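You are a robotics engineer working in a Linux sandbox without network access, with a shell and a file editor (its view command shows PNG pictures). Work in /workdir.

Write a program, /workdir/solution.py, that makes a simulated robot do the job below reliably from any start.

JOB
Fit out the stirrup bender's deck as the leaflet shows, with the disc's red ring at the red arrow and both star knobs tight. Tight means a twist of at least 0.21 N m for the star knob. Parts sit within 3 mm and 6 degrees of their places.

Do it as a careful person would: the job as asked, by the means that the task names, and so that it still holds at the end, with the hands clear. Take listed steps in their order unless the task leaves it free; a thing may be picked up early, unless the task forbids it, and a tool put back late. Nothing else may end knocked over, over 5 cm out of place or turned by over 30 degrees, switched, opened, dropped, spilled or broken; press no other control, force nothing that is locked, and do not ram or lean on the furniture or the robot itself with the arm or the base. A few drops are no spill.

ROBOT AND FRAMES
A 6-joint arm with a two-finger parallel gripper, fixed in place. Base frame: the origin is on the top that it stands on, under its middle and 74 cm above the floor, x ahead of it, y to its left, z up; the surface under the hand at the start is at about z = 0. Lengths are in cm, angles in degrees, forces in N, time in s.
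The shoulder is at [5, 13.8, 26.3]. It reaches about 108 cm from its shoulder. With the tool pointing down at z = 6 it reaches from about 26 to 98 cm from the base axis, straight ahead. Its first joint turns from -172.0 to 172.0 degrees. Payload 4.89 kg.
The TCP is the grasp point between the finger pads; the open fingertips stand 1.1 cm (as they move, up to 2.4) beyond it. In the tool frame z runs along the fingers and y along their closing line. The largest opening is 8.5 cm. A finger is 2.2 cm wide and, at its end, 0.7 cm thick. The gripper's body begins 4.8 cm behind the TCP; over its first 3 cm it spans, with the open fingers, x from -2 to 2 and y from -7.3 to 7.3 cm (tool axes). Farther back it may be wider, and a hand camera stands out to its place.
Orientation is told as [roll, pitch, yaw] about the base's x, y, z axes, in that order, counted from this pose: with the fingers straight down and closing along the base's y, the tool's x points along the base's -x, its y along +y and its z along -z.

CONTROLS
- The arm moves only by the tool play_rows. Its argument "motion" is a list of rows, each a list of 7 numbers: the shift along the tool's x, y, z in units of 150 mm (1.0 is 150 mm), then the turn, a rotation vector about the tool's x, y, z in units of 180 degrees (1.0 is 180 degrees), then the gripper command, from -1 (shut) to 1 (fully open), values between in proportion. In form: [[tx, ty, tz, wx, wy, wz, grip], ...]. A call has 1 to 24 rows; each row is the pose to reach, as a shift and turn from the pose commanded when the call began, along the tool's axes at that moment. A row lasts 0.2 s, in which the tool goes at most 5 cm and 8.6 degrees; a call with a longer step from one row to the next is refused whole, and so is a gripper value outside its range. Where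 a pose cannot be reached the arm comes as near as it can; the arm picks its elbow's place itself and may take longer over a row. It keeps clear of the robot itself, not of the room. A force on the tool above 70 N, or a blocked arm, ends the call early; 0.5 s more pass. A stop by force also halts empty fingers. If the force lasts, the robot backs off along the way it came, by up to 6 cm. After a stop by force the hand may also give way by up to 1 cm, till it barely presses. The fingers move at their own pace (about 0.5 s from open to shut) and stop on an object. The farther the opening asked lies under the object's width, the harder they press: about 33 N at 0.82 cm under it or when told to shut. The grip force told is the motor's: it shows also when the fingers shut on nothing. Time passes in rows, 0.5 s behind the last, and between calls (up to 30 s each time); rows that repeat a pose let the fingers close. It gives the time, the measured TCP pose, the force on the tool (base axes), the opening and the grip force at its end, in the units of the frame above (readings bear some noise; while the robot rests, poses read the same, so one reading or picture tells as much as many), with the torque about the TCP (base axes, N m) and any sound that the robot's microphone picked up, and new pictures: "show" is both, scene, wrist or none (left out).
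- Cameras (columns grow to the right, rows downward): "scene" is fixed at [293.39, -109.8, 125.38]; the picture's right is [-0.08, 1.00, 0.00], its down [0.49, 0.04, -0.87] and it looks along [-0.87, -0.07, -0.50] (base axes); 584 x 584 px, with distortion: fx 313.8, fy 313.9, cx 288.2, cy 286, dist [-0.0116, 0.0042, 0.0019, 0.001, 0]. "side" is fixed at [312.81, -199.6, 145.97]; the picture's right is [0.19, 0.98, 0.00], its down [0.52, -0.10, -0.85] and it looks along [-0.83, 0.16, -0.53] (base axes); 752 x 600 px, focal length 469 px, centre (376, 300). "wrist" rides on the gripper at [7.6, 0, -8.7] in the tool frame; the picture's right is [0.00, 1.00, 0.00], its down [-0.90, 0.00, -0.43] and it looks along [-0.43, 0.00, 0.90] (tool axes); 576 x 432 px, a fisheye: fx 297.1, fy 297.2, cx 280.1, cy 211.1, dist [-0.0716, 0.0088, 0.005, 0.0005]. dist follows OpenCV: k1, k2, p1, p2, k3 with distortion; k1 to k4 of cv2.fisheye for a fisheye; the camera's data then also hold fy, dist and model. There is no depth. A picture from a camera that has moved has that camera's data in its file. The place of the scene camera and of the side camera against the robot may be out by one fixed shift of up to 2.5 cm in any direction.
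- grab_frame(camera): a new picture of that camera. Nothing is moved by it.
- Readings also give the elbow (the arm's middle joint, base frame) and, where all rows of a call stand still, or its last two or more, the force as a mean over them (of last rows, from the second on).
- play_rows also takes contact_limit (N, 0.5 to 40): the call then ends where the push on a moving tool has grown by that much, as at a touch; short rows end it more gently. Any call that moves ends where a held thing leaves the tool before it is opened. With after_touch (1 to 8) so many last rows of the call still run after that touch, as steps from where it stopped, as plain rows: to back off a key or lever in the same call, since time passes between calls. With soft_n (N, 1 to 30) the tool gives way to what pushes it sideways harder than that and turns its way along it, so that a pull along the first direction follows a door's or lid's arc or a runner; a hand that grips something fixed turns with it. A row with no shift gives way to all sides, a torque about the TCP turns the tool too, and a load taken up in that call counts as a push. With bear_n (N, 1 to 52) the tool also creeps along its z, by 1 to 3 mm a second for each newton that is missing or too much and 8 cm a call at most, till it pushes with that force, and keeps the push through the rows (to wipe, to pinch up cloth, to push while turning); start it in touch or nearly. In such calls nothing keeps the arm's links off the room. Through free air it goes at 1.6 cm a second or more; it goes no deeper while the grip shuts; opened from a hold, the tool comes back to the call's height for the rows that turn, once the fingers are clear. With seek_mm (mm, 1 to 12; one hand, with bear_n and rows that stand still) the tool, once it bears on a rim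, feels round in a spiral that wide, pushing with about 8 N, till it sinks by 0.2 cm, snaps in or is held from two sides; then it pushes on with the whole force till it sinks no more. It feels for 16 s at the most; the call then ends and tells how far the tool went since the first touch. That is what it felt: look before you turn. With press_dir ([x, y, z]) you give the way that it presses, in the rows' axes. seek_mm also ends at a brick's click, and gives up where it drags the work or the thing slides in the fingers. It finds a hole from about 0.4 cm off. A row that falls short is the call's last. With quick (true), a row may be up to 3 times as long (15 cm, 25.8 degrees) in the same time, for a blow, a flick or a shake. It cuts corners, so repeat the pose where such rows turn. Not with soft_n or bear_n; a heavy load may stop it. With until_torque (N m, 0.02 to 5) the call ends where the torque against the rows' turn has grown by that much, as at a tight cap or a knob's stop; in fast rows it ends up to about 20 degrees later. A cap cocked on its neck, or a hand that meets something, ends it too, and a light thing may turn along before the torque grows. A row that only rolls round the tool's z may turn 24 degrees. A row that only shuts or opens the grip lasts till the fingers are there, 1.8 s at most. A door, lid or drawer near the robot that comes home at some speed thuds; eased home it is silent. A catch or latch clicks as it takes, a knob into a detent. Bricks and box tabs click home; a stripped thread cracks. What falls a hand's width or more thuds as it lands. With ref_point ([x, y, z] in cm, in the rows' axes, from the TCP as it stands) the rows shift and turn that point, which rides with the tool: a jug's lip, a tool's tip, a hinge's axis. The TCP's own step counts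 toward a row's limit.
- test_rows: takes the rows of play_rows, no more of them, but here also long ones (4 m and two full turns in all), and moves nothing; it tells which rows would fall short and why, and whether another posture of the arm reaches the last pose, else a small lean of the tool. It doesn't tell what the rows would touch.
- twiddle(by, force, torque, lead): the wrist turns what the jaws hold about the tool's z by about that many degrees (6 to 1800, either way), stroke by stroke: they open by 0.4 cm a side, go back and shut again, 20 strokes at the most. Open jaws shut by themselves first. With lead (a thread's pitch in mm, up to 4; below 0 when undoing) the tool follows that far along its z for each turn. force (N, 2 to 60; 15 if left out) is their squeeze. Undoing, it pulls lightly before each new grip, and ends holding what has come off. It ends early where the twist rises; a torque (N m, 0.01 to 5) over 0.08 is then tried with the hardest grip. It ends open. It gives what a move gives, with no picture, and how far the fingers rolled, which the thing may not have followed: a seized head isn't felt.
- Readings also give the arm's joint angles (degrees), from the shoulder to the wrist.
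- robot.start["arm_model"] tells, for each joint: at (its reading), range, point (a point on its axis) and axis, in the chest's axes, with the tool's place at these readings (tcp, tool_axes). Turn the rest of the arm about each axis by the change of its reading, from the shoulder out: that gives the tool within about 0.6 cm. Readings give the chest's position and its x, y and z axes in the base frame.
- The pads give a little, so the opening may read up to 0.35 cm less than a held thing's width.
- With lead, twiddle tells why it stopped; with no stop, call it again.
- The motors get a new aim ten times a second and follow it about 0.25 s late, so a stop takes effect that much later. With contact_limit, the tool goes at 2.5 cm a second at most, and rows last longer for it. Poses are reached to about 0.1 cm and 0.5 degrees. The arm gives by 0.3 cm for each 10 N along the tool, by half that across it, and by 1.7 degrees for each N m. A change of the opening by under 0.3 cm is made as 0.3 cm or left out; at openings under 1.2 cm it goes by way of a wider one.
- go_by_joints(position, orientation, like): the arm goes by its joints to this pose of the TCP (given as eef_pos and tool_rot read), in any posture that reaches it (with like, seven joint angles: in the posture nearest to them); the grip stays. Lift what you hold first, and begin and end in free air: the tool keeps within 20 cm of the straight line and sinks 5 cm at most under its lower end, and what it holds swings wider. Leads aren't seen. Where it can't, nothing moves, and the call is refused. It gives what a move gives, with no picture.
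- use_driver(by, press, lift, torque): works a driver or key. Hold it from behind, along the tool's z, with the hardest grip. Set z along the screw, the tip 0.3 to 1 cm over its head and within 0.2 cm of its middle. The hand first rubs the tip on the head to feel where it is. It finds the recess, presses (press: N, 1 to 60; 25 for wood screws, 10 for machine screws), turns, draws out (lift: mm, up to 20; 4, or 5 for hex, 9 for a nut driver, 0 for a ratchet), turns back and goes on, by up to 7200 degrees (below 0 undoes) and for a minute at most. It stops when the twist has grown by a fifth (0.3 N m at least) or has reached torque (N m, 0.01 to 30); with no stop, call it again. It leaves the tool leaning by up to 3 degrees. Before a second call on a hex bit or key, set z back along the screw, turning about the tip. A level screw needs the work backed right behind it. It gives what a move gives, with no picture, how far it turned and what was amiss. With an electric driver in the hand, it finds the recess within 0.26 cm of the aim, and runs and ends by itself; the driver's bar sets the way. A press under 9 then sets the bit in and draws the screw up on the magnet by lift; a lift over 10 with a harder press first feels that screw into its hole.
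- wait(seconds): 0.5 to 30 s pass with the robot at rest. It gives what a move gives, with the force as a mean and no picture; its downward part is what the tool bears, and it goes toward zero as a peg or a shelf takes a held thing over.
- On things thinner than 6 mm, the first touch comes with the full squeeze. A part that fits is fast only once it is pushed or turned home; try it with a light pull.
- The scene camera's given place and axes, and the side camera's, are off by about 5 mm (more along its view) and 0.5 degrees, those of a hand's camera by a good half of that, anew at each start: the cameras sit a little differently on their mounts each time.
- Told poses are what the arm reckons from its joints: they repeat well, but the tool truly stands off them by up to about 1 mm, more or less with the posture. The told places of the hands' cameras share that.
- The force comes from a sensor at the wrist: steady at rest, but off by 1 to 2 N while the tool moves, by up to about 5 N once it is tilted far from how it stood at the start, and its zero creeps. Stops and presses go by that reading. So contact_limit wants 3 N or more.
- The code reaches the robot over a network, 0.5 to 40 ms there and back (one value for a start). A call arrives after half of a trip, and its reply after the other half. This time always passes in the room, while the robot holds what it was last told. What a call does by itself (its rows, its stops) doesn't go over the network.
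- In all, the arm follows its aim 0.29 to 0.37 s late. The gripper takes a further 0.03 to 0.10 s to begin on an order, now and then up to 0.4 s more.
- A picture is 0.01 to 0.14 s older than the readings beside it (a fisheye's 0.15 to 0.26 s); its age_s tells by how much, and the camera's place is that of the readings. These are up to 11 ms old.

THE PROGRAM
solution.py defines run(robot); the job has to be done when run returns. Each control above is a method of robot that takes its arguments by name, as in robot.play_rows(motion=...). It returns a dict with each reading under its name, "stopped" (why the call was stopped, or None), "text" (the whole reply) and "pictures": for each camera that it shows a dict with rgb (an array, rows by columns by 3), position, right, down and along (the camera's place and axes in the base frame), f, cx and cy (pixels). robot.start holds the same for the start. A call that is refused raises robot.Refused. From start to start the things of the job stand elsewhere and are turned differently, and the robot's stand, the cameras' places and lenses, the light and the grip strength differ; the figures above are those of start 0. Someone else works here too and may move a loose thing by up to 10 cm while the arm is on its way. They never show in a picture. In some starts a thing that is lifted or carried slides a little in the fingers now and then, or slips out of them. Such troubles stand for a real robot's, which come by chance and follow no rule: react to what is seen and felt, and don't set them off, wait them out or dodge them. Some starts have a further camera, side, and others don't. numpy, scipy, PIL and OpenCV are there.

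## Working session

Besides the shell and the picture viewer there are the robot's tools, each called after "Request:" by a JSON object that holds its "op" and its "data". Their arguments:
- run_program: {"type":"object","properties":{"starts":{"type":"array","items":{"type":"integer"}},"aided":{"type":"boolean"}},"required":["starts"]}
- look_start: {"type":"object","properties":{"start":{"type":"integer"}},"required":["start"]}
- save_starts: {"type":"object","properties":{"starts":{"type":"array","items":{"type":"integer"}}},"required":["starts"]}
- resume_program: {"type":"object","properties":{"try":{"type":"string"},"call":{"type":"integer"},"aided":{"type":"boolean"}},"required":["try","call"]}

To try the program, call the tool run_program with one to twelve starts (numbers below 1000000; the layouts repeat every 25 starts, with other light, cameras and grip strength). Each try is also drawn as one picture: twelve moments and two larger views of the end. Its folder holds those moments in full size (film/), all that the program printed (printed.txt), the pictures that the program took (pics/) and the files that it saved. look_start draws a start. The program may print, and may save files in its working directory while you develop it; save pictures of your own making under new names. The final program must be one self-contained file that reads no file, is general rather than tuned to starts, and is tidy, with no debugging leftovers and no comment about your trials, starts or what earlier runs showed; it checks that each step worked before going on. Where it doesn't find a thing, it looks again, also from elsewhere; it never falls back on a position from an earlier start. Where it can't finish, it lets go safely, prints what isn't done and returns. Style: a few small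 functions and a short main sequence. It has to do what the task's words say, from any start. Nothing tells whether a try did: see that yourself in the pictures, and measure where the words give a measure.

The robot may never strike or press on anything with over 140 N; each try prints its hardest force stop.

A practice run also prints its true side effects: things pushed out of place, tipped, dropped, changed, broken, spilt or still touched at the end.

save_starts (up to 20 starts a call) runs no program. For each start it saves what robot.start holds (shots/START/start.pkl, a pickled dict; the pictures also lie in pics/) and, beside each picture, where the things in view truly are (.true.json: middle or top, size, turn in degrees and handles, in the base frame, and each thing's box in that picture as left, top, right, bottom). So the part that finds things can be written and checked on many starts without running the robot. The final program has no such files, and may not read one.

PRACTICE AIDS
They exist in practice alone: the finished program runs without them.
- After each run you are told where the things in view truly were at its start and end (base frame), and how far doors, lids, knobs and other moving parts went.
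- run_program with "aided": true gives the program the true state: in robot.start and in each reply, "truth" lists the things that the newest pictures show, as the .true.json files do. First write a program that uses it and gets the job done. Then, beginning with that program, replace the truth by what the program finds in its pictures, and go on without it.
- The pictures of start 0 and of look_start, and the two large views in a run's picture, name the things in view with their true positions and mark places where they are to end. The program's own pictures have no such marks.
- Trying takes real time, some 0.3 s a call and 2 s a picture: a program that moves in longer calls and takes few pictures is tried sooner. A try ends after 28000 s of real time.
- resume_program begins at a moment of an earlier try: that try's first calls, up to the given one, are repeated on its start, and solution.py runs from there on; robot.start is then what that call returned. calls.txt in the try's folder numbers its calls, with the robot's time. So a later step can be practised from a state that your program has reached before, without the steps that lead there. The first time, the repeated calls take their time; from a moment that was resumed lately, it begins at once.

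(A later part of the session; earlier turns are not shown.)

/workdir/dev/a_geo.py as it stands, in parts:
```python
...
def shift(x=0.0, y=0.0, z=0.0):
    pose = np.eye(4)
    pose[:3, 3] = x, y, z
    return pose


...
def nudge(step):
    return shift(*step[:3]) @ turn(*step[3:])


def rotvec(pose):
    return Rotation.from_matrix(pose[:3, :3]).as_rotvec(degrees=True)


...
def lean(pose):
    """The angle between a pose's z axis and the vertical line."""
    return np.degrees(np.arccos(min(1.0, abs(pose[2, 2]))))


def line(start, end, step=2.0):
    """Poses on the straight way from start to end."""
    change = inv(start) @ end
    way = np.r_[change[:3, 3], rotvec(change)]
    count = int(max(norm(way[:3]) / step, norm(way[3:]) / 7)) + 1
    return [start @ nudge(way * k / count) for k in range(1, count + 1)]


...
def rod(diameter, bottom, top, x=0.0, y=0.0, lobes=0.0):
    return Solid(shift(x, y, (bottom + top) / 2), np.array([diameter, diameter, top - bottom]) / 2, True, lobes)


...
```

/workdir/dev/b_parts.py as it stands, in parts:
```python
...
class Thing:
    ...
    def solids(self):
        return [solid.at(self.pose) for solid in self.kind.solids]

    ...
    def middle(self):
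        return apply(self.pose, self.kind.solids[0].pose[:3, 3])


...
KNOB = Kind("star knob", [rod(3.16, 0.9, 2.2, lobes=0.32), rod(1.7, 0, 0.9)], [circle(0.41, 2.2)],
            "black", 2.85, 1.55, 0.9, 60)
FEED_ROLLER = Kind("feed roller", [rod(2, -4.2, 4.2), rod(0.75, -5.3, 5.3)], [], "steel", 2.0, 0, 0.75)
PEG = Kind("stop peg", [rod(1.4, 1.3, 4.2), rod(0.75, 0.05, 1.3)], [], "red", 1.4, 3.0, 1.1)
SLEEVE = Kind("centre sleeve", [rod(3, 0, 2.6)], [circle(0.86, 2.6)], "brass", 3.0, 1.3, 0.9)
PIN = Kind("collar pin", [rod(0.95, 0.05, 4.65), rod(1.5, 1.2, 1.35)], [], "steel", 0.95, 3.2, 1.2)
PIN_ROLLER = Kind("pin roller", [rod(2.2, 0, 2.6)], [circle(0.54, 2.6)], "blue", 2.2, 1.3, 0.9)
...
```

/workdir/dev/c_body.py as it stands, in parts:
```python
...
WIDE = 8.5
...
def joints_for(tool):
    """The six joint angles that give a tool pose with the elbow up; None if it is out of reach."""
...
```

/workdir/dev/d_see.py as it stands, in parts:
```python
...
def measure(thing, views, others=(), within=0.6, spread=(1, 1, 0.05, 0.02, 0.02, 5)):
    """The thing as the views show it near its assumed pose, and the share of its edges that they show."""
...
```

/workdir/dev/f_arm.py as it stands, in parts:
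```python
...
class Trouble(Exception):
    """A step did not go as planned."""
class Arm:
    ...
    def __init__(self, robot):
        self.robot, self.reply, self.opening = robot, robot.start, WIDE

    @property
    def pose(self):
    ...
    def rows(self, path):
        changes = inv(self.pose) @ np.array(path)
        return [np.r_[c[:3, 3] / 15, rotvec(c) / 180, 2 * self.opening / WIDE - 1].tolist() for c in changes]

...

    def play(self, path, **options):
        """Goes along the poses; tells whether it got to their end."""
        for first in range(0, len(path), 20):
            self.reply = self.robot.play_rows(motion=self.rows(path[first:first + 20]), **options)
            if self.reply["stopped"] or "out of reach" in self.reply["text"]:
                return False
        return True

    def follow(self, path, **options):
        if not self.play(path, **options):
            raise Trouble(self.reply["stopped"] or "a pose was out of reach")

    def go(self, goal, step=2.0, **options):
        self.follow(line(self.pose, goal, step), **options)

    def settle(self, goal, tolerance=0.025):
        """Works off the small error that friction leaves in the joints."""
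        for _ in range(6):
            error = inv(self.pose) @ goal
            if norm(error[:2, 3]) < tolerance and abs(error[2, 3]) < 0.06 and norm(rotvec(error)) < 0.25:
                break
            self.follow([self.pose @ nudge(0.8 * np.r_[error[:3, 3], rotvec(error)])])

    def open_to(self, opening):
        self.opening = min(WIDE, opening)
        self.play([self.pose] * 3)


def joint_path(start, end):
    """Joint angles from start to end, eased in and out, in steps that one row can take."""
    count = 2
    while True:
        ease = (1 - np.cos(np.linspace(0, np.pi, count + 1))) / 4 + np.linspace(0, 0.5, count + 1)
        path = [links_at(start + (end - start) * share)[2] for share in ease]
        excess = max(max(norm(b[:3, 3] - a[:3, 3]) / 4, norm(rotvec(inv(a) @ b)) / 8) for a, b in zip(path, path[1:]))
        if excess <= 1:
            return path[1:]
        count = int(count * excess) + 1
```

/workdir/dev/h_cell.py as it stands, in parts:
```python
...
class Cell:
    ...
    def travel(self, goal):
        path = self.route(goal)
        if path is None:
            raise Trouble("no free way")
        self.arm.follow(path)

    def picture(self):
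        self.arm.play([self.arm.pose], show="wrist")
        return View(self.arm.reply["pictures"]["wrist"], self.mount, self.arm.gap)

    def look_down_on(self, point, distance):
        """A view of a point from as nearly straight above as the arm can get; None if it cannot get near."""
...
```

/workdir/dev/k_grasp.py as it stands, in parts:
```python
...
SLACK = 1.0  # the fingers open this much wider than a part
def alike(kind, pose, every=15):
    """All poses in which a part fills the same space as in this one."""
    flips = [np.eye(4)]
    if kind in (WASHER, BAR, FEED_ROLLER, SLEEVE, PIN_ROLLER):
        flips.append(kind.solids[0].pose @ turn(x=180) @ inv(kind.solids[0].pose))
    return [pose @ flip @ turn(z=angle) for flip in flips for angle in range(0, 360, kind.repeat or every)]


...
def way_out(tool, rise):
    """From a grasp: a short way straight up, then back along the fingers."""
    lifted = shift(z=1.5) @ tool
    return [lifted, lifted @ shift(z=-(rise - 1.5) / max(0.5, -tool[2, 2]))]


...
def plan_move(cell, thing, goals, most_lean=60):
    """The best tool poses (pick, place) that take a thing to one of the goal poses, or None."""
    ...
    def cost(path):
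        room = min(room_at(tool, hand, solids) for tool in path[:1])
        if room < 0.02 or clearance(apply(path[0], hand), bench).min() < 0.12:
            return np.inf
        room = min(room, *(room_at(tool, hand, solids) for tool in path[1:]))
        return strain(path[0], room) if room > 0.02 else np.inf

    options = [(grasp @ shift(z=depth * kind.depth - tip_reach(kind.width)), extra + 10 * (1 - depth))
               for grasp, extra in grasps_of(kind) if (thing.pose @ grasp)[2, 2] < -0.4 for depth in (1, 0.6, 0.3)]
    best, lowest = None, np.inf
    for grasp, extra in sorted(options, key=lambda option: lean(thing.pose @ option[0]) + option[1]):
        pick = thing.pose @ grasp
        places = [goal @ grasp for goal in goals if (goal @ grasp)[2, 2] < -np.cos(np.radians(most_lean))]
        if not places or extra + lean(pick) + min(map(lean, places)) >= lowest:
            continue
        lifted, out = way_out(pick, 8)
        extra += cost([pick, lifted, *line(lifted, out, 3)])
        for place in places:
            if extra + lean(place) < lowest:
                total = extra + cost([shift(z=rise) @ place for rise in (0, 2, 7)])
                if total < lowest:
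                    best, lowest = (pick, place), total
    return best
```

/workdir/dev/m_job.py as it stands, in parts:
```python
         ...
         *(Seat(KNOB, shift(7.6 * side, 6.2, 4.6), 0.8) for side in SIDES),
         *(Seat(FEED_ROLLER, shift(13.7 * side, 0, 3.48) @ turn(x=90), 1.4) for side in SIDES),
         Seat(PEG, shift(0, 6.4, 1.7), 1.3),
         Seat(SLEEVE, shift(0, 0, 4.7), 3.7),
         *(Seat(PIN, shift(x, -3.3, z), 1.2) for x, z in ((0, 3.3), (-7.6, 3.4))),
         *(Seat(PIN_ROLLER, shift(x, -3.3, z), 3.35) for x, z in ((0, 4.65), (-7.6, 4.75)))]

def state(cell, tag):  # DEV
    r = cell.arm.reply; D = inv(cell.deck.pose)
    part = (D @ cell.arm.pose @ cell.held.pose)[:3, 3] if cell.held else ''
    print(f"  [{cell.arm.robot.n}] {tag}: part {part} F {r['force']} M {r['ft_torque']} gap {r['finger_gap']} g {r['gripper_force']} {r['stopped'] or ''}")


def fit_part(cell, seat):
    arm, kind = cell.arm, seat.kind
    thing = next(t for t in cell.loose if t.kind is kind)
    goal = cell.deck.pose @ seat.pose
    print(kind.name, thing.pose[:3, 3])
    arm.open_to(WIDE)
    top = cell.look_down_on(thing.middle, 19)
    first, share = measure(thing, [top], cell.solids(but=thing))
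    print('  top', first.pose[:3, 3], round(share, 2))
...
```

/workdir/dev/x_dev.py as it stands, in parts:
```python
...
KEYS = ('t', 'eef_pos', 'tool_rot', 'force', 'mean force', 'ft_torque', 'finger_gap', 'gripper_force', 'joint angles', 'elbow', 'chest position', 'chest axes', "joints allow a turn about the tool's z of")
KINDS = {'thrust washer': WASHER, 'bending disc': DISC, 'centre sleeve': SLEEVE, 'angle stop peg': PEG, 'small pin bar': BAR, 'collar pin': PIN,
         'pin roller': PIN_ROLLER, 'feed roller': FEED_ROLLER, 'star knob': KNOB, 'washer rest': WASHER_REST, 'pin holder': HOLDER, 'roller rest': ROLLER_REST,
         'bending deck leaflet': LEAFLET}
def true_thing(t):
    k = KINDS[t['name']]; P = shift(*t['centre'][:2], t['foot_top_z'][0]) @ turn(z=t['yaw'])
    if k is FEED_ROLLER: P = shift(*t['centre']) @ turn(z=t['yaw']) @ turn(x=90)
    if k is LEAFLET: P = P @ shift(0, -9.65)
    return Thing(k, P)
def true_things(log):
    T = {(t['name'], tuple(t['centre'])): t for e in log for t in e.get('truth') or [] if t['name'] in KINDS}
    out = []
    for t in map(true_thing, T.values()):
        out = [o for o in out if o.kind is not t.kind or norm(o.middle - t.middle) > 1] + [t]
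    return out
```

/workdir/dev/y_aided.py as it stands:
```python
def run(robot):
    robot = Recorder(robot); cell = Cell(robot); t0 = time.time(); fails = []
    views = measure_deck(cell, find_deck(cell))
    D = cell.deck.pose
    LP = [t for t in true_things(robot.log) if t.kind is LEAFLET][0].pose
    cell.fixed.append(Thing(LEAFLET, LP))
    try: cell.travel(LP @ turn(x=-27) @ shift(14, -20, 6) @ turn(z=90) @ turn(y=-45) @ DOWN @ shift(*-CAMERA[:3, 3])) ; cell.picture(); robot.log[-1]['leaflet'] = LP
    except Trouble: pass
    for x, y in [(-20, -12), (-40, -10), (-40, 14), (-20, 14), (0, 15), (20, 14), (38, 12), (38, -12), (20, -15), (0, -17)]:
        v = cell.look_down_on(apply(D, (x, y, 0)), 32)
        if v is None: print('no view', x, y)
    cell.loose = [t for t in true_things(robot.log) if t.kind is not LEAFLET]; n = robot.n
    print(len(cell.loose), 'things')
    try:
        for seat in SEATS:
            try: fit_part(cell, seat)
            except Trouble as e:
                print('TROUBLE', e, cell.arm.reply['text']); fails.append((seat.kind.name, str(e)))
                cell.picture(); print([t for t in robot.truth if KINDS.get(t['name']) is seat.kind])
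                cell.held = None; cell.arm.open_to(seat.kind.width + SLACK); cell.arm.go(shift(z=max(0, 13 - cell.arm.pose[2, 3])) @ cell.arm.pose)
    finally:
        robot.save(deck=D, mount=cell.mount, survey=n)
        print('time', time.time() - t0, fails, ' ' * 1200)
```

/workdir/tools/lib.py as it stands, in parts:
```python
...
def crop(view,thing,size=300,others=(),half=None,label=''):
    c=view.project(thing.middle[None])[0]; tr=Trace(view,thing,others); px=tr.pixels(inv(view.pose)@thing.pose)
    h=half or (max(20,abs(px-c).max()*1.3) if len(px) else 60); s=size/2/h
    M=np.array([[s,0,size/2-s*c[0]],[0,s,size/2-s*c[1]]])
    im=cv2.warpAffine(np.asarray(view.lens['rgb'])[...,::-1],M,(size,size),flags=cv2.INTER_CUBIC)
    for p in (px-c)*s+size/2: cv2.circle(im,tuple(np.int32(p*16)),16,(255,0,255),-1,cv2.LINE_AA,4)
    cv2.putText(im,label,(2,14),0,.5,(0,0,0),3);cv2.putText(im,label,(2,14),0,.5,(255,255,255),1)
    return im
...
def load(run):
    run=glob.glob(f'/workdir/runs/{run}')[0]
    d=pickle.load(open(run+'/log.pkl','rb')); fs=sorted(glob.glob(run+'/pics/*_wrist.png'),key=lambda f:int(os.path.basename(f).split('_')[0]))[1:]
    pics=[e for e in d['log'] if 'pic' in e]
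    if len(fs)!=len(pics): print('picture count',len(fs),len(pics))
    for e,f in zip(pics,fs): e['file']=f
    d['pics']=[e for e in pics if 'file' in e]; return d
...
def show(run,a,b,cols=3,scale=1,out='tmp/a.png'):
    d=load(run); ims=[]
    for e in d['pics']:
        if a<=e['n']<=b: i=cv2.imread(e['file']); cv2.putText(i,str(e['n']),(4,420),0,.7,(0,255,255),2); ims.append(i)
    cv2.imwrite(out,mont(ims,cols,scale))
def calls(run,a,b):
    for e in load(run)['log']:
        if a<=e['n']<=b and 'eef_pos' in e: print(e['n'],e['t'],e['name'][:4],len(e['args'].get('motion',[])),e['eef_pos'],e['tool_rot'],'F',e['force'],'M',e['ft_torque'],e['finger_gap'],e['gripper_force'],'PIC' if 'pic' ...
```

View /workdir/tmp/a.png

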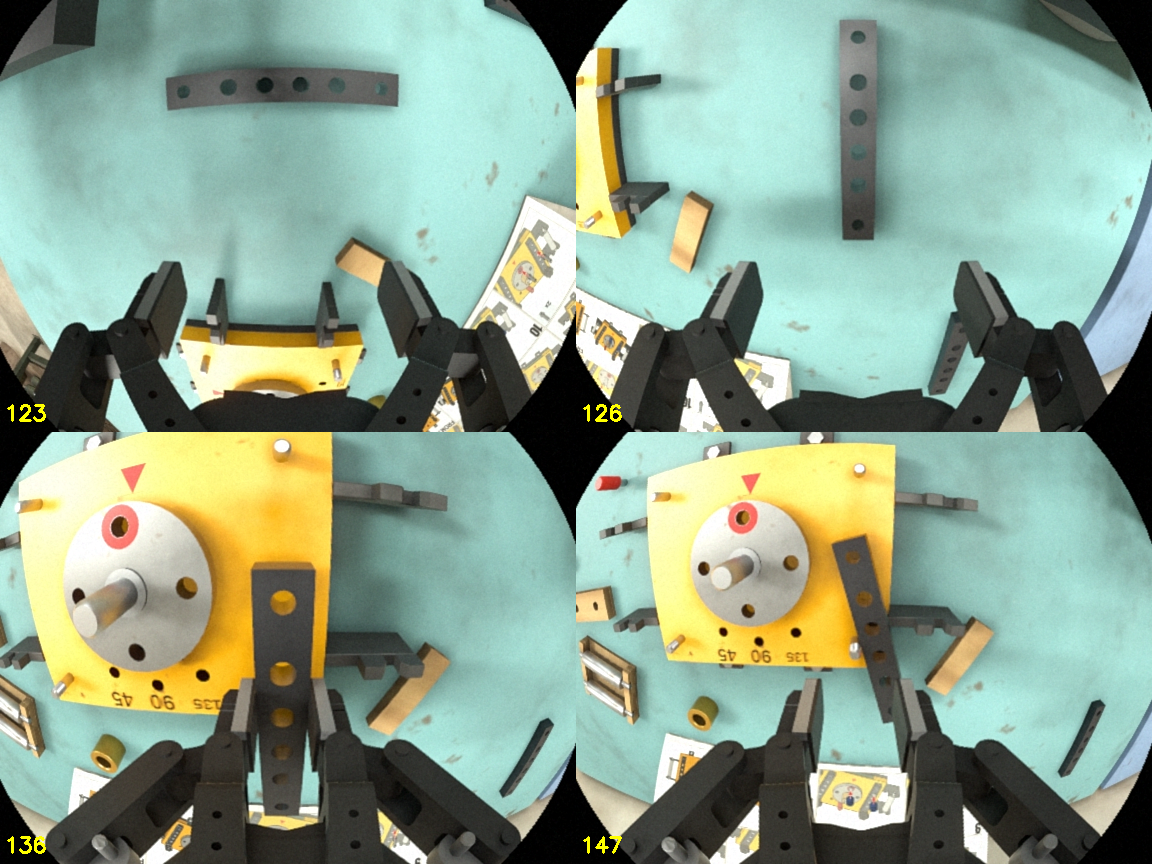

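```bash
cd /workdir
python3 - <<'E'
p='dev/f_arm.py'; s=open(p).read()
s=s.replace("""        self.robot, self.reply, self.opening = robot, robot.start, WIDE
""","""        self.robot, self.reply, self.opening = robot, robot.start, WIDE
        self.aim = self.pose  # the pose last commanded, from which rows count
""")
s=s.replace("changes = inv(self.pose) @ np.array(path)","changes = inv(self.aim) @ np.array(path)")
a=s.index("    def play("); b=s.index("def joint_path")
s=s[:a]+'''    def play(self, path, **options):
        """Goes along the poses; tells whether it got to their end."""
        for first in range(0, len(path), 20):
            stretch = path[first:first + 20]
            travelled = norm(stretch[-1][:3, 3] - self.aim[:3, 3])
            self.reply = self.robot.play_rows(motion=self.rows(stretch), **options)
            if self.reply["stopped"] or "out of reach" in self.reply["text"] or "bear_n" in options:
                self.aim = self.pose
                return False
            error = inv(stretch[-1]) @ self.pose
            self.aim = stretch[-1] @ nudge(0.25 * (travelled > 4) * np.r_[error[:3, 3], rotvec(error)])
        return True

    def follow(self, path, **options):
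        if not self.play(path, **options):
            raise Trouble(self.reply["stopped"] or "a pose was out of reach")

    def go(self, goal, step=2.0, **options):
        self.follow(line(self.aim, goal, step), **options)

    def open_to(self, opening):
        self.opening = min(WIDE, opening)
        self.play([self.aim] * 3)


'''+s[b:]
open(p,'w').write(s)
p='dev/h_cell.py'; s=open(p).read()
s=s.replace("self.arm.play([self.arm.pose], show","self.arm.play([self.arm.aim], show")
open(p,'w').write(s)
p='dev/b_parts.py'; s=open(p).read()
s=s.replace('"black", 2.85,','"black", 3.2,').replace("rod(1.4, 1.3, 4.2), rod(0.75, 0.05, 1.3)","rod(1.4, 1.5, 4.25), rod(0.75, 0.05, 1.5)").replace("rod(1.5, 1.2, 1.35)","rod(1.5, 1.0, 1.3)")
open(p,'w').write(s)
p='dev/k_grasp.py'; s=open(p).read()
s=s.replace("""                total = extra + cost([shift(z=rise) @ place for rise in (0, 2, 7)])
""","""                key = (place.round(2) + 0).tobytes()
                if key not in known:
                    known[key] = cost([shift(z=rise) @ place for rise in (0, 2, 7)])
                total = extra + known[key]
""").replace("best, lowest = None, np.inf","best, lowest, known = None, np.inf, {}")
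open(p,'w').write(s)
p='dev/m_job.py'; s=open(p).read()
s=s.replace("0, 3.48)","0, 3.58)").replace("6.4, 1.7), 1.3","6.4, 1.5), 1.5").replace("0, 0, 4.7), 3.7","0, 0, 4.8), 3.6").replace("((0, 3.3), (-7.6, 3.4))","((0, 3.5), (-7.6, 3.6))").replace("((0, 4.65), (-7.6, 4.75))","((0, 4.8), (-7.6, 4.9))")
s=s[:s.index("def fit_part")]+'''def note(cell, tag, kind, pose):  # DEV
    view = cell.picture(); r = cell.arm.robot
    r.log[-1].update(tag=tag, kind=kind.name, pose=pose)
    T = sorted([t for t in r.truth if KINDS.get(t['name']) is kind], key=lambda t: norm(t['centre'] - pose[:3, 3]))
    if T: print(f'  [{r.n}] {tag}: true-assumed', true_thing(T[0]).pose[:3, 3] - pose[:3, 3], T[0]['yaw'], T[0]['tilt'])
    else: print(f'  [{r.n}] {tag}: no truth')
    return view


def fit_part(cell, seat):
    arm, kind = cell.arm, seat.kind
    thing = next(t for t in cell.loose if t.kind is kind)
    goal = cell.deck.pose @ seat.pose
    print(kind.name, thing.pose[:3, 3])
    arm.open_to(WIDE)
    top = cell.look_down_on(thing.middle, 19)
    arm.robot.log[-1].update(tag='top', kind=kind.name, pose=thing.pose)
    first, share = measure(thing, [top], cell.solids(but=thing), spread=(1, 1, 0.01, 0.02, 0.02, 5))
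    print('  top', first.pose[:3, 3], round(share, 2))
    thing.pose = first.pose
    t0 = time.time()
    plan = plan_move(cell, thing, alike(kind, goal), 3 if kind is KNOB else 60)
    if not plan:
        raise Trouble("no grasp")
    pick, place = plan
    grasp = inv(thing.pose) @ pick
    print('  plan', round(time.time() - t0, 1), joints_for(pick), round(lean(pick)), joints_for(place))
    cell.travel(way_out(pick, 8)[1])
    arm.open_to(kind.width + SLACK)
    arm.go(way_out(pick, 4)[1], 0.5, contact_limit=8)
    note(cell, 'low', kind, thing.pose)
    arm.go(way_out(pick, 8)[0], 0.5, contact_limit=8)
    arm.go(pick, 0.4, contact_limit=8)
    note(cell, 'around', kind, thing.pose)
    arm.open_to(0)
    if abs(arm.gap - kind.width) > 0.4:
        raise Trouble("missed")
    held = inv(arm.pose) @ thing.pose
    cell.held = Thing(kind, shift(*((held - inv(grasp))[:3, 3] * (1, 0, 1))) @ inv(grasp))
    state(cell, 'shut %s' % (inv(pick) @ arm.pose)[:3, 3])
    cell.loose.remove(thing)
    for pose in way_out(pick, 8):
        arm.go(pose, 1)
    note(cell, 'lifted', kind, arm.pose @ cell.held.pose)
    goal = place @ inv(grasp)
    place = goal @ inv(cell.held.pose)
    cell.travel(shift(z=max(seat.entry + 2, 5.5)) @ place)
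    arm.go(shift(z=seat.entry + 0.6) @ place, 1)
    note(cell, 'above', kind, arm.pose @ cell.held.pose)
    state(cell, 'above')
    arm.play(line(arm.aim, shift(z=-0.4) @ place, 0.12), contact_limit=5)
    state(cell, 'down')
    if arm.pose[2, 3] - place[2, 3] > 0.3 and kind is not KNOB:
        note(cell, 'high', kind, arm.pose @ cell.held.pose)
        arm.play([arm.aim] * 6, bear_n=12, seek_mm=2, press_dir=(-arm.aim[2, :3]).tolist())
        state(cell, 'SEEK'); print('   ', [l for l in arm.reply['text'].split('\\n') if l.split(':')[0] not in KEYS])
    note(cell, 'down', kind, arm.pose @ cell.held.pose)
    if kind is KNOB:
        for _ in range(4):
            arm.reply = arm.robot.twiddle(by=1800, force=15, torque=0.35, lead=1.25)
            arm.aim = arm.pose
            state(cell, 'twiddle'); print('   ', [l for l in arm.reply['text'].split('\\n') if l.split(':')[0] not in KEYS])
            if 'twist' in arm.reply['text']: break
    cell.held = None
    arm.open_to(kind.width + SLACK)
    cell.fixed.append(Thing(kind, goal))
    arm.go(shift(z=7) @ arm.aim, 1)
    note(cell, 'seated', kind, goal)


'''
open(p,'w').write(s)
p='dev/y_aided.py'; s=open(p).read()
a=s.index("            try: fit_part"); b=s.index("    finally")
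s=s[:a]+'''          for attempt in range(3):
            try: fit_part(cell, seat); break
            except StopIteration: fails.append((seat.kind.name, 'none')); break
            except Trouble as e:
                print('TROUBLE', robot.n, e, cell.arm.reply['text'].replace('\\n', '; ')); fails.append((seat.kind.name, str(e)[:40]))
                cell.picture(); robot.log[-1].update(tag='trouble', kind=seat.kind.name)
                cell.held = None; cell.arm.open_to(seat.kind.width + SLACK); cell.arm.play(line(cell.arm.aim, cell.arm.aim @ shift(z=-max(0, 13 - cell.arm.pose[2, 3]))))
                cell.arm.open_to(WIDE); n1 = robot.n; p = cell.arm.pose[:3, 3] * (1, 1, 0)
                for dx in (-6, 6):
                    cell.look_down_on(p + (dx, 0, 0), 30); robot.log[-1].update(tag='search', kind=seat.kind.name)
                print([t for t in robot.truth if KINDS.get(t['name']) is seat.kind])
                if 'no grasp' in str(e): cell.loose.sort(key=lambda t: t.middle[0]); break
                new = [t for t in true_things([dict(truth=[t for t in e.get('truth', []) if t['tilt'] < 20]) for e in robot.log[n1:] if 'pic' in e]) if t.kind is seat.kind and all(norm(t.middle - f.middle) > 1.2 for f in cell.fixed if f.kind is t.kind)]
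                cell.loose = new + [t for t in cell.loose if t.kind is not seat.kind or (norm(t.middle - p) > 8 and all(norm(t.middle - o.middle) > 1 for o in new))]
'''+s[b:]
s=s.replace("print('time', time.time() - t0, fails, ' ' * 1200)","print(' ' * 1000, 'time', round(time.time() - t0), fails)")
open(p,'w').write(s)
E
dev/build.sh aided
```

```text
(no output)
```

Request:
{"op": "run_program", "data": {"starts": [1,2,3,4,5,6,7,8,9,10,11,12], "aided": true}}

```text
start 1: the program ran to its end; ended at 961 s after 421 calls; force stops 0; side effects: none; picture: runs/010_start1/film.png
truly, at the start (base frame, cm): thrust washer middle [21.6, 31.4, 1.4], turned 20.0 degrees; bending disc middle [32.1, 43.7, 2.5], turned 167.0 degrees; centre sleeve middle [50.5, 41.5, 1.3], turned -45.0 degrees; small pin bar middle [14.0, 26.1, 0.8], turned 5.0 degrees; collar pin middle [45.7, 37.4, 2.4], turned -61.0 degrees; pin roller middle [51.7, 47.6, 1.3], turned 137.0 degrees; feed roller middle [73.9, 39.5, 1.8], turned 122.0 degrees; small pin bar middle [3.1, 36.9, 0.8], turned -17.0 degrees; collar pin middle [49.0, 11.8, 2.4], turned -105.0 degrees; pin roller middle [86.1, 18.6, 1.3], turned -145.0 degrees; feed roller middle [71.2, 43.7, 1.8], turned 122.0 degrees; star knob middle [63.1, 13.4, 1.1], turned -33.0 degrees; star knob middle [83.8, 29.2, 1.1], turned -9.0 degrees; pin holder middle [71.0, 30.5, 0.8], turned 0.0 degrees
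truly, at the end (base frame, cm): bending disc middle [44.0, 27.5, 5.9], turned 0.0 degrees; centre sleeve middle [44.0, 27.5, 6.1], turned -60.0 degrees; angle stop peg middle [44.1, 33.9, 3.7], turned 15.0 degrees; small pin bar middle [36.4, 27.5, 3.8], turned 0.0 degrees; collar pin middle [44.1, 24.2, 5.9], turned -59.0 degrees; pin roller middle [44.1, 24.2, 6.1], turned 180.0 degrees; feed roller middle [30.3, 27.5, 3.6], turned -180.0 degrees; small pin bar middle [51.6, 27.5, 3.8], turned 0.0 degrees; collar pin middle [36.4, 24.3, 5.9], turned -90.0 degrees; pin roller middle [36.4, 24.3, 6.1], turned -135.0 degrees; feed roller middle [57.7, 27.5, 3.6], turned 180.0 degrees; star knob middle [36.4, 33.7, 5.7], turned -15.0 degrees; star knob middle [51.6, 33.7, 5.7], turned -18.0 degrees; washer rest middle [21.6, 31.4, 0.6], turned 20.0 degrees; pin holder middle [71.0, 30.5, 0.8], turned 0.0 degrees; bending deck leaflet middle [43.5, 62.0, 13.3], turned 0.0 degrees
 137.0 0
  [389] above: true-assumed [-0.03  0.02  0.04] 180.0 0
  [389] above: part [-0.03 -3.3   8.76] F [-0.1, 0.2, -0.1] M [-0.02, -0.01, -0.01] gap 2.11 g 29.7 
  [391] down: part [ 0.08 -3.27  4.76] F [-0.1, 0.4, 0.3] M [-0.07, 0.0, 0.0] gap 2.11 g 30.1 stopped in row 17: the force on the tool changed by as much as was asked; the commanded pose now lies on the row's line, as far along as the tool got
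  [392] down: true-assumed [-0.02 -0.01  0.04] 180.0 0
  [395] seated: true-assumed [ 0.06  0.02 -0.  ] 180.0 0
pin roller [86.1 18.6  0. ]
  top [86.15 18.54 -0.  ] 0.77
  plan 1.5 [  3.65  60.79  58.88 119.67  90.    -1.35] 0 [ 18.3   12.63 141.36 153.99  90.     3.3 ]
  [404] low: true-assumed [-0.05  0.06  0.  ] -145.0 0
  [407] around: true-assumed [-0.05  0.06  0.  ] -145.0 0
  [408] shut [-0.02  0.01  0.04]: part [42.11 -8.94 -0.01] F [-0.9, -0.2, 0.5] M [0.02, -0.13, -0.01] gap 2.2 g 29.6 
  [411] lifted: true-assumed [ 0.01 -0.06 -0.04] -145.0 0
  [415] above: true-assumed [-0.07 -0.06  0.05] -135.0 0
  [415] above: part [-7.57 -3.22  8.86] F [-0.4, 0.3, -0.5] M [-0.04, -0.06, 0.0] gap 2.2 g 29.8 
  [417] down: part [-7.55 -3.21  4.76] F [-0.1, 0.5, 0.3] M [-0.07, -0.03, -0.01] gap 2.2 g 29.9 stopped in row 17: the force on the tool changed by as much as was asked; the commanded pose now lies on the row's line, as far along as the tool got
  [418] down: true-assumed [-0.1   0.03  0.04] -135.0 0
  [421] seated: true-assumed [-0.04  0.12 -0.1 ] -135.0 0
                                                                                                                                                                                                                                                                                                                                                                                                                                                                                                                                                                                                                                                                                                                                                                                                                                                                                                                                                                                                                                         time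 761 []

start 2: the program ran to its end; ended at 588 s after 384 calls; force stops 0; side effects: none; picture: runs/010_start2/film.png
truly, at the start (base frame, cm): thrust washer middle [28.2, 35.3, 1.4], turned -17.0 degrees; bending disc middle [35.3, 16.2, 2.5], turned 135.0 degrees; centre sleeve middle [46.6, 45.3, 1.3], turned 153.0 degrees; angle stop peg middle [70.2, 48.4, 2.2], turned -73.0 degrees; small pin bar middle [14.2, 28.4, 0.8], turned -33.0 degrees; collar pin middle [65.4, 44.4, 2.4], turned -54.0 degrees; pin roller middle [53.2, 42.6, 1.3], turned -106.0 degrees; feed roller middle [79.5, 37.4, 1.8], turned 73.0 degrees; small pin bar middle [21.0, 46.7, 0.8], turned 120.0 degrees; collar pin middle [93.7, 20.4, 2.4], turned 39.0 degrees; pin roller middle [69.8, 28.2, 1.3], turned 25.0 degrees; feed roller middle [81.0, 42.1, 1.8], turned 73.0 degrees; star knob middle [94.2, 41.5, 1.1], turned -11.0 degrees; pin holder middle [81.0, 30.5, 0.8], turned 0.0 degrees
truly, at the end (base frame, cm): bending disc middle [54.0, 27.5, 5.9], turned 0.0 degrees; small pin bar middle [46.4, 27.5, 3.8], turned 0.0 degrees; small pin bar middle [61.6, 27.5, 3.8], turned 180.0 degrees; pin roller middle [69.8, 28.2, 1.3], turned 25.0 degrees; feed roller middle [67.7, 27.6, 3.6], turned 180.0 degrees; star knob middle [94.2, 41.5, 1.1], turned -11.0 degrees; star knob middle [98.5, 27.3, 1.1], turned 129.0 degrees; roller rest middle [80.3, 39.8, 1.0], turned -17.0 degrees; pin holder middle [81.0, 30.5, 0.8], turned 0.0 degrees; bending deck leaflet middle [55.7, 62.1, 13.3], turned 0.0 degrees
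  [356] around: true-assumed [ 0.13 -0.02  0.  ] -106.0 0
  [357] shut [-0.02  0.   -0.01]: part [-0.91 15.13 -0.  ] F [-0.5, 0.1, -0.2] M [-0.03, -0.03, -0.02] gap 2.11 g 39.2 
  [360] lifted: true-assumed [ 0.07  0.   -0.01] -106.0 0
  [364] above: true-assumed [ 0.04 -0.01  0.05] -60.0 0
  [364] above: part [ 0.03 -3.29  8.75] F [-0.6, 0.2, -0.6] M [-0.03, -0.1, 0.0] gap 2.11 g 38.6 
  [366] down: part [ 0.03 -3.29  4.76] F [0.0, 0.4, 0.1] M [-0.06, 0.02, -0.01] gap 2.11 g 38.9 stopped in row 17: the force on the tool changed by as much as was asked; the commanded pose now lies on the row's line, as far along as the tool got
  [367] down: true-assumed [ 0.03 -0.01  0.04] -60.0 0
  [370] seated: true-assumed [ 0.07  0.   -0.  ] -60.0 0
pin roller [69.8 28.2  0. ]
  top [69.76 28.17 -0.  ] 0.94
TROUBLE 374 no grasp t: 575.0; eef_pos: [75.26, 33.51, 11.47]; tool_rot: [0.3, 0.3, 43.9]; force: [-0.2, 0.1, -0.7]; mean force: [-0.4, -0.01, -0.61]; ft_torque: [-0.01, -0.03, -0.01]; finger_gap: 8.53; gripper_force: 0.1; joint angles: [15.7, 48.1, 0.0, 70.9, 118.5, 89.9, -28.2]; elbow: [36.19, 9.31, 54.71]; joints allow a turn about the tool's z of: [200.0, -140.0]; chest position: [0.01, 0.0, 26.31]; chest axes: [[1.0, 0.0, 0.0], [0.0, 1.0, 0.0], [0.0, 0.0, 1.0]]
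[{'name': 'pin roller', 'centre': [69.8, 28.2, 1.3], 'size': [2.2, 2.2, 2.6], 'yaw': 25.0, 'tilt': 0, 'foot_top_z': [0.0, 2.6]}]
                                                                                                                                                                                                                                                                                                                                                                                                                                                                                                                                                                                                                                                                                                                                                                                                                                                                                                                                                                                                                                         time 500 [('star knob', 'no grasp'), ('star knob', 'no grasp'), ('pin roller', 'no grasp')]

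start 3: the program ran to its end; ended at 1083 s after 483 calls; force stops 0; side effects: none; picture: runs/010_start3/film.png
truly, at the start (base frame, cm): thrust washer middle [41.3, -3.7, 1.4], turned -75.0 degrees; bending disc middle [38.6, -18.9, 2.5], turned -110.0 degrees; centre sleeve middle [38.1, 22.1, 1.3], turned -167.0 degrees; angle stop peg middle [64.3, -41.4, 2.2], turned -83.0 degrees; small pin bar middle [56.3, 9.0, 0.8], turned -140.0 degrees; feed roller middle [82.3, -30.1, 1.8], turned 43.0 degrees; small pin bar middle [31.0, 4.4, 0.8], turned -45.0 degrees; pin roller middle [69.5, -33.1, 1.3], turned -157.0 degrees; feed roller middle [85.9, -26.7, 1.8], turned 43.0 degrees; star knob middle [71.0, -39.0, 1.1], turned -42.0 degrees
truly, at the end (base frame, cm): bending disc middle [57.7, -18.8, 5.9], turned -45.0 degrees; centre sleeve middle [57.7, -18.7, 6.1], turned 149.0 degrees; angle stop peg middle [62.2, -14.2, 3.7], turned 14.0 degrees; small pin bar middle [52.3, -13.4, 3.8], turned -45.0 degrees; collar pin middle [49.9, -15.7, 5.9], turned -60.0 degrees; pin roller middle [49.9, -15.7, 6.1], turned -89.0 degrees; feed roller middle [47.9, -9.2, 3.6], turned 135.0 degrees; small pin bar middle [57.5, -12.4, 4.7], turned 139.0 degrees; collar pin middle [55.3, -21.1, 5.9], turned 134.0 degrees; pin roller middle [55.3, -21.0, 6.1], turned -105.0 degrees; feed roller middle [67.3, -28.5, 3.6], turned 135.0 degrees; star knob middle [56.6, -9.0, 5.7], turned -61.0 degrees; washer rest middle [41.3, -3.7, 0.6], turned -75.0 degrees; bending deck leaflet middle [77.5, 7.6, 13.3], turned -46.0 degrees; pin holder middle [78.8, -35.7, 0.8], turned -45.0 degrees; roller rest middle [84.3, -28.1, 1.0], turned -47.0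 degrees
1.3 
  [452] down: part [ 0.04 -3.31  4.77] F [0.1, -0.7, 1.6] M [0.06, -0.02, 0.01] gap 2.13 g 30.9 stopped in row 17: the force on the tool changed by as much as was asked; the commanded pose now lies on the row's line, as far along as the tool got
  [453] down: true-assumed [0.02 0.09 0.03] -105.0 0
  [456] seated: true-assumed [0.04 0.05 0.  ] -105.0 0
pin roller [ 98.7 -30.3   0. ]
  top [ 98.71 -30.24  -0.  ] 0.83
  plan 1.4 [-26.47  76.47  33.83 130.22  88.13  -5.14] 20 [-37.88  22.57 143.1  185.49  87.31  -7.39]
  [466] low: true-assumed [-0.01 -0.06  0.  ] -81.0 0
  [469] around: true-assumed [-0.01 -0.06  0.  ] -81.0 0
  [470] shut [0.03 0.1  0.01]: part [37.11 20.96  0.  ] F [0.1, -0.4, 0.7] M [0.05, 0.04, 0.02] gap 2.21 g 31.0 
  [473] lifted: true-assumed [-0.02  0.02  0.04] -80.0 0
  [477] above: true-assumed [ 0.01 -0.    0.05] -89.0 0
  [477] above: part [-7.58 -3.31  8.86] F [0.2, -0.2, -0.1] M [0.03, 0.08, 0.03] gap 2.21 g 30.4 
  [479] down: part [-7.61 -3.37  4.77] F [0.0, -0.4, 1.2] M [0.02, -0.02, 0.02] gap 2.21 g 30.6 stopped in row 17: the force on the tool changed by as much as was asked; the commanded pose now lies on the row's line, as far along as the tool got
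  [480] down: true-assumed [-0.03  0.02  0.03] -89.0 0
  [483] seated: true-assumed [-0.09 -0.03 -0.1 ] -89.0 0
                                                                                                                                                                                                                                                                                                                                                                                                                                                                                                                                                                                                                                                                                                                                                                                                                                                                                                                                                                                                                                         time 924 [('pin bar', 'stopped in row 12: the held thing left t'), ('pin bar', 'none'), ('centre sleeve', 'stopped in row 5: the held thing left th'), ('centre sleeve', 'missed')]

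start 4: the program ran to its end; ended at 1047 s after 476 calls; force stops 1, the hardest at 70 N; side effects: none; picture: runs/010_start4/film.png
truly, at the start (base frame, cm): thrust washer middle [19.4, 36.1, 1.4], turned 39.0 degrees; bending disc middle [20.0, 13.6, 2.5], turned -48.0 degrees; centre sleeve middle [33.0, 38.4, 1.3], turned -136.0 degrees; angle stop peg middle [55.0, 40.0, 2.2], turned 32.0 degrees; small pin bar middle [9.0, 31.4, 0.8], turned -7.0 degrees; collar pin middle [49.4, 10.0, 2.4], turned 19.0 degrees; pin roller middle [52.4, 22.2, 1.3], turned 124.0 degrees; feed roller middle [67.9, 36.0, 1.8], turned 89.0 degrees; small pin bar middle [-4.4, 39.4, 0.8], turned 18.0 degrees; collar pin middle [76.0, 28.9, 2.4], turned -2.0 degrees; pin roller middle [53.8, -0.1, 1.3], turned -175.0 degrees; feed roller middle [68.0, 41.0, 1.8], turned 89.0 degrees; star knob middle [69.6, 9.0, 1.1], turned 174.0 degrees; star knob middle [78.9, 40.0, 1.1], turned -117.0 degrees; bending deck leaflet middle [36.3, 55.2, 13.3], turned -2.0 degrees; washer rest middle [19.4, 36.1, 0.6], turned 39.0 degrees
truly, at the end (base frame, cm): bending disc middle [39.0, 22.5, 5.9], turned 1.0 degrees; small pin bar middle [31.4, 22.5, 3.8], turned 0.0 degrees; pin roller middle [52.4, 22.2, 1.3], turned 124.0 degrees; feed roller middle [25.3, 22.4, 3.6], turned -180.0 degrees; small pin bar middle [46.6, 22.5, 3.8], turned 0.0 degrees; pin roller middle [53.8, -0.1, 1.3], turned -175.0 degrees; feed roller middle [52.7, 22.6, 3.6], turned 180.0 degrees; star knob middle [46.6, 28.7, 5.7], turned -138.0 degrees; pin holder middle [66.0, 25.5, 0.8], turned 0.0 degrees; roller rest middle [68.0, 38.4, 1.0], turned -1.0 degrees
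oints allow a turn about the tool's z of: [170.0, -180.0]; chest position: [-0.01, -0.0, 26.32]; chest axes: [[1.0, 0.0, 0.0], [0.0, 1.0, 0.0], [0.0, 0.0, 1.0]]; stops so far: 1, the hardest at 70 N
[{'name': 'pin roller', 'centre': [52.4, 22.2, 1.3], 'size': [2.2, 2.2, 2.6], 'yaw': 124.0, 'tilt': 0, 'foot_top_z': [0.0, 2.6]}, {'name': 'pin roller', 'centre': [53.8, -0.1, 1.3], 'size': [2.2, 2.2, 2.6], 'yaw': -175.0, 'tilt': 0, 'foot_top_z': [0.0, 2.6]}]
pin roller [52.4 22.2  0. ]
  top [52.4 22.2  0. ] 0.0
TROUBLE 466 no grasp t: 1035.1; eef_pos: [59.91, 22.81, 11.42]; tool_rot: [0.3, 0.0, 5.2]; force: [0.5, 0.6, -0.4]; mean force: [0.84, 0.6, -0.37]; ft_torque: [-0.08, 0.08, 0.01]; finger_gap: 8.53; gripper_force: 0.0; joint angles: [9.6, 27.8, 0.0, 108.4, 136.2, 89.7, 4.4]; elbow: [25.39, 4.01, 63.89]; joints allow a turn about the tool's z of: [170.0, -180.0]; chest position: [-0.01, -0.0, 26.32]; chest axes: [[1.0, 0.0, 0.0], [0.0, 1.0, 0.0], [0.0, 0.0, 1.0]]; stops so far: 1, the hardest at 70 N
[{'name': 'pin roller', 'centre': [52.4, 22.2, 1.3], 'size': [2.2, 2.2, 2.6], 'yaw': 124.0, 'tilt': 0, 'foot_top_z': [0.0, 2.6]}, {'name': 'pin roller', 'centre': [53.8, -0.1, 1.3], 'size': [2.2, 2.2, 2.6], 'yaw': -175.0, 'tilt': 0, 'foot_top_z': [0.0, 2.6]}]
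                                                                                                                                                                                                                                                                                                                                                                                                                                                                                                                                                                                                                                                                                                                                                                                                                                                                                                                                                                                                                                         time 845 [('thrust washer', 'stopped in row 2: the held thing left th'), ('centre sleeve', 'missed'), ('centre sleeve', 'stopped in row 6: the held thing left th'), ('pin roller', 'no grasp'), ('pin roller', 'no grasp')]

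start 5: the program ran to its end; ended at 934 s after 416 calls; force stops 0; side effects: none; picture: runs/010_start5/film.png
truly, at the start (base frame, cm): thrust washer middle [25.8, 22.5, 1.4], turned -29.0 degrees; bending disc middle [23.5, 9.0, 2.5], turned 46.0 degrees; centre sleeve middle [19.3, 24.6, 1.3], turned 4.0 degrees; angle stop peg middle [36.8, 6.4, 2.2], turned 34.0 degrees; small pin bar middle [10.1, 35.5, 0.8], turned -99.0 degrees; feed roller middle [76.5, 29.5, 1.8], turned 81.0 degrees; small pin bar middle [5.9, 15.4, 0.8], turned -73.0 degrees; pin roller middle [65.6, 13.0, 1.3], turned 41.0 degrees; feed roller middle [77.2, 34.5, 1.8], turned 81.0 degrees; star knob middle [81.1, 13.2, 1.1], turned 101.0 degrees; bending deck leaflet middle [44.6, 48.9, 13.3], turned -4.0 degrees; washer rest middle [25.8, 22.5, 0.6], turned -29.0 degrees
truly, at the end (base frame, cm): bending disc middle [49.0, 17.5, 5.9], turned 0.0 degrees; centre sleeve middle [49.1, 17.5, 6.1], turned -30.0 degrees; angle stop peg middle [49.0, 23.9, 3.7], turned 135.0 degrees; small pin bar middle [41.4, 17.4, 3.8], turned 0.0 degrees; collar pin middle [49.0, 14.2, 5.9], turned 60.0 degrees; pin roller middle [41.4, 14.1, 6.1], turned 45.0 degrees; feed roller middle [35.3, 17.6, 3.6], turned -180.0 degrees; small pin bar middle [5.9, 15.4, 0.8], turned -73.0 degrees; collar pin middle [41.4, 14.1, 5.9], turned -135.0 degrees; pin roller middle [49.0, 14.2, 6.1], turned -30.0 degrees; feed roller middle [62.7, 17.4, 3.6], turned -180.0 degrees; star knob middle [41.4, 23.7, 5.7], turned -10.0 degrees; washer rest middle [25.8, 22.5, 0.6], turned -29.0 degrees; bending deck leaflet middle [44.6, 48.9, 13.3], turned -4.0 degrees; pin holder middle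 [76.0, 20.5, 0.8], turned 0.0 degrees; roller rest middle [76.9, 32.3, 1.0], turned -9.0 degrees
] 41.0 0
  [384] above: true-assumed [-0.05  0.01  0.05] -30.0 1
  [384] above: part [-0.01 -3.31  8.76] F [1.4, 0.5, 0.4] M [-0.14, 0.19, 0.09] gap 2.11 g 42.1 
  [386] down: part [ 0.06 -3.32  4.76] F [1.2, 0.1, 1.2] M [-0.07, 0.17, 0.09] gap 2.11 g 42.6 stopped in row 17: the force on the tool changed by as much as was asked; the commanded pose now lies on the row's line, as far along as the tool got
  [387] down: true-assumed [-0.1   0.02  0.04] -30.0 1
  [390] seated: true-assumed [-0.04  0.    0.  ] -30.0 0
pin roller [81.6 -3.4  0. ]
  top [81.68 -3.38 -0.  ] 0.65
  plan 1.6 [-12.75  52.78  75.67 128.45  90.     3.25] 0 [  1.3   11.93 142.43 154.37  90.     1.4 ]
  [399] low: true-assumed [-0.08 -0.02  0.  ] 29.0 0
  [402] around: true-assumed [-0.08 -0.02  0.  ] 29.0 0
  [403] shut [0.01 0.04 0.04]: part [ 32.68 -20.78  -0.  ] F [1.3, 0.1, 0.2] M [0.0, 0.2, 0.05] gap 2.11 g 42.6 
  [406] lifted: true-assumed [ 0.01 -0.03  0.02] 29.0 1
  [410] above: true-assumed [-0.02 -0.05  0.07] 45.0 1
  [410] above: part [-7.63 -3.36  8.83] F [0.9, 1.1, 0.0] M [-0.19, 0.13, 0.05] gap 2.11 g 42.7 
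  [412] down: part [-7.61 -3.36  4.73] F [0.7, 0.4, 1.1] M [-0.08, 0.09, 0.05] gap 2.11 g 42.7 stopped in row 17: the force on the tool changed by as much as was asked; the commanded pose now lies on the row's line, as far along as the tool got
  [413] down: true-assumed [-0.03 -0.05  0.07] 45.0 1
  [416] seated: true-assumed [-0.04 -0.11 -0.1 ] 45.0 0
                                                                                                                                                                                                                                                                                                                                                                                                                                                                                                                                                                                                                                                                                                                                                                                                                                                                                                                                                                                                                                         time 719 [('pin bar', 'no grasp')]

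start 6: the program ran to its end; ended at 1049 s after 450 calls; force stops 0; side effects: none; picture: runs/010_start6/film.png
truly, at the start (base frame, cm): thrust washer middle [21.6, 28.3, 1.4], turned -29.0 degrees; bending disc middle [22.7, 17.4, 2.5], turned 166.0 degrees; centre sleeve middle [27.6, 38.8, 1.3], turned -58.0 degrees; angle stop peg middle [53.2, 11.3, 2.2], turned -83.0 degrees; small pin bar middle [-4.4, 44.1, 0.8], turned -106.0 degrees; collar pin middle [33.8, 15.6, 2.4], turned -142.0 degrees; pin roller middle [51.8, 47.4, 1.3], turned 27.0 degrees; feed roller middle [69.2, 41.7, 1.8], turned 82.0 degrees; small pin bar middle [14.2, 50.7, 0.8], turned 72.0 degrees; collar pin middle [88.2, 36.2, 2.4], turned -132.0 degrees; pin roller middle [66.6, 21.4, 1.3], turned 117.0 degrees; feed roller middle [69.9, 46.7, 1.8], turned 82.0 degrees; star knob middle [87.0, 27.2, 1.1], turned -59.0 degrees; bending deck leaflet middle [44.2, 62.3, 13.3], turned 0.0 degrees; washer rest middle [21.6, 28.3, 0.6], turned -29.0 degrees; roller rest middle [69.5, 44.1, 1.0], turned -8.0 degrees
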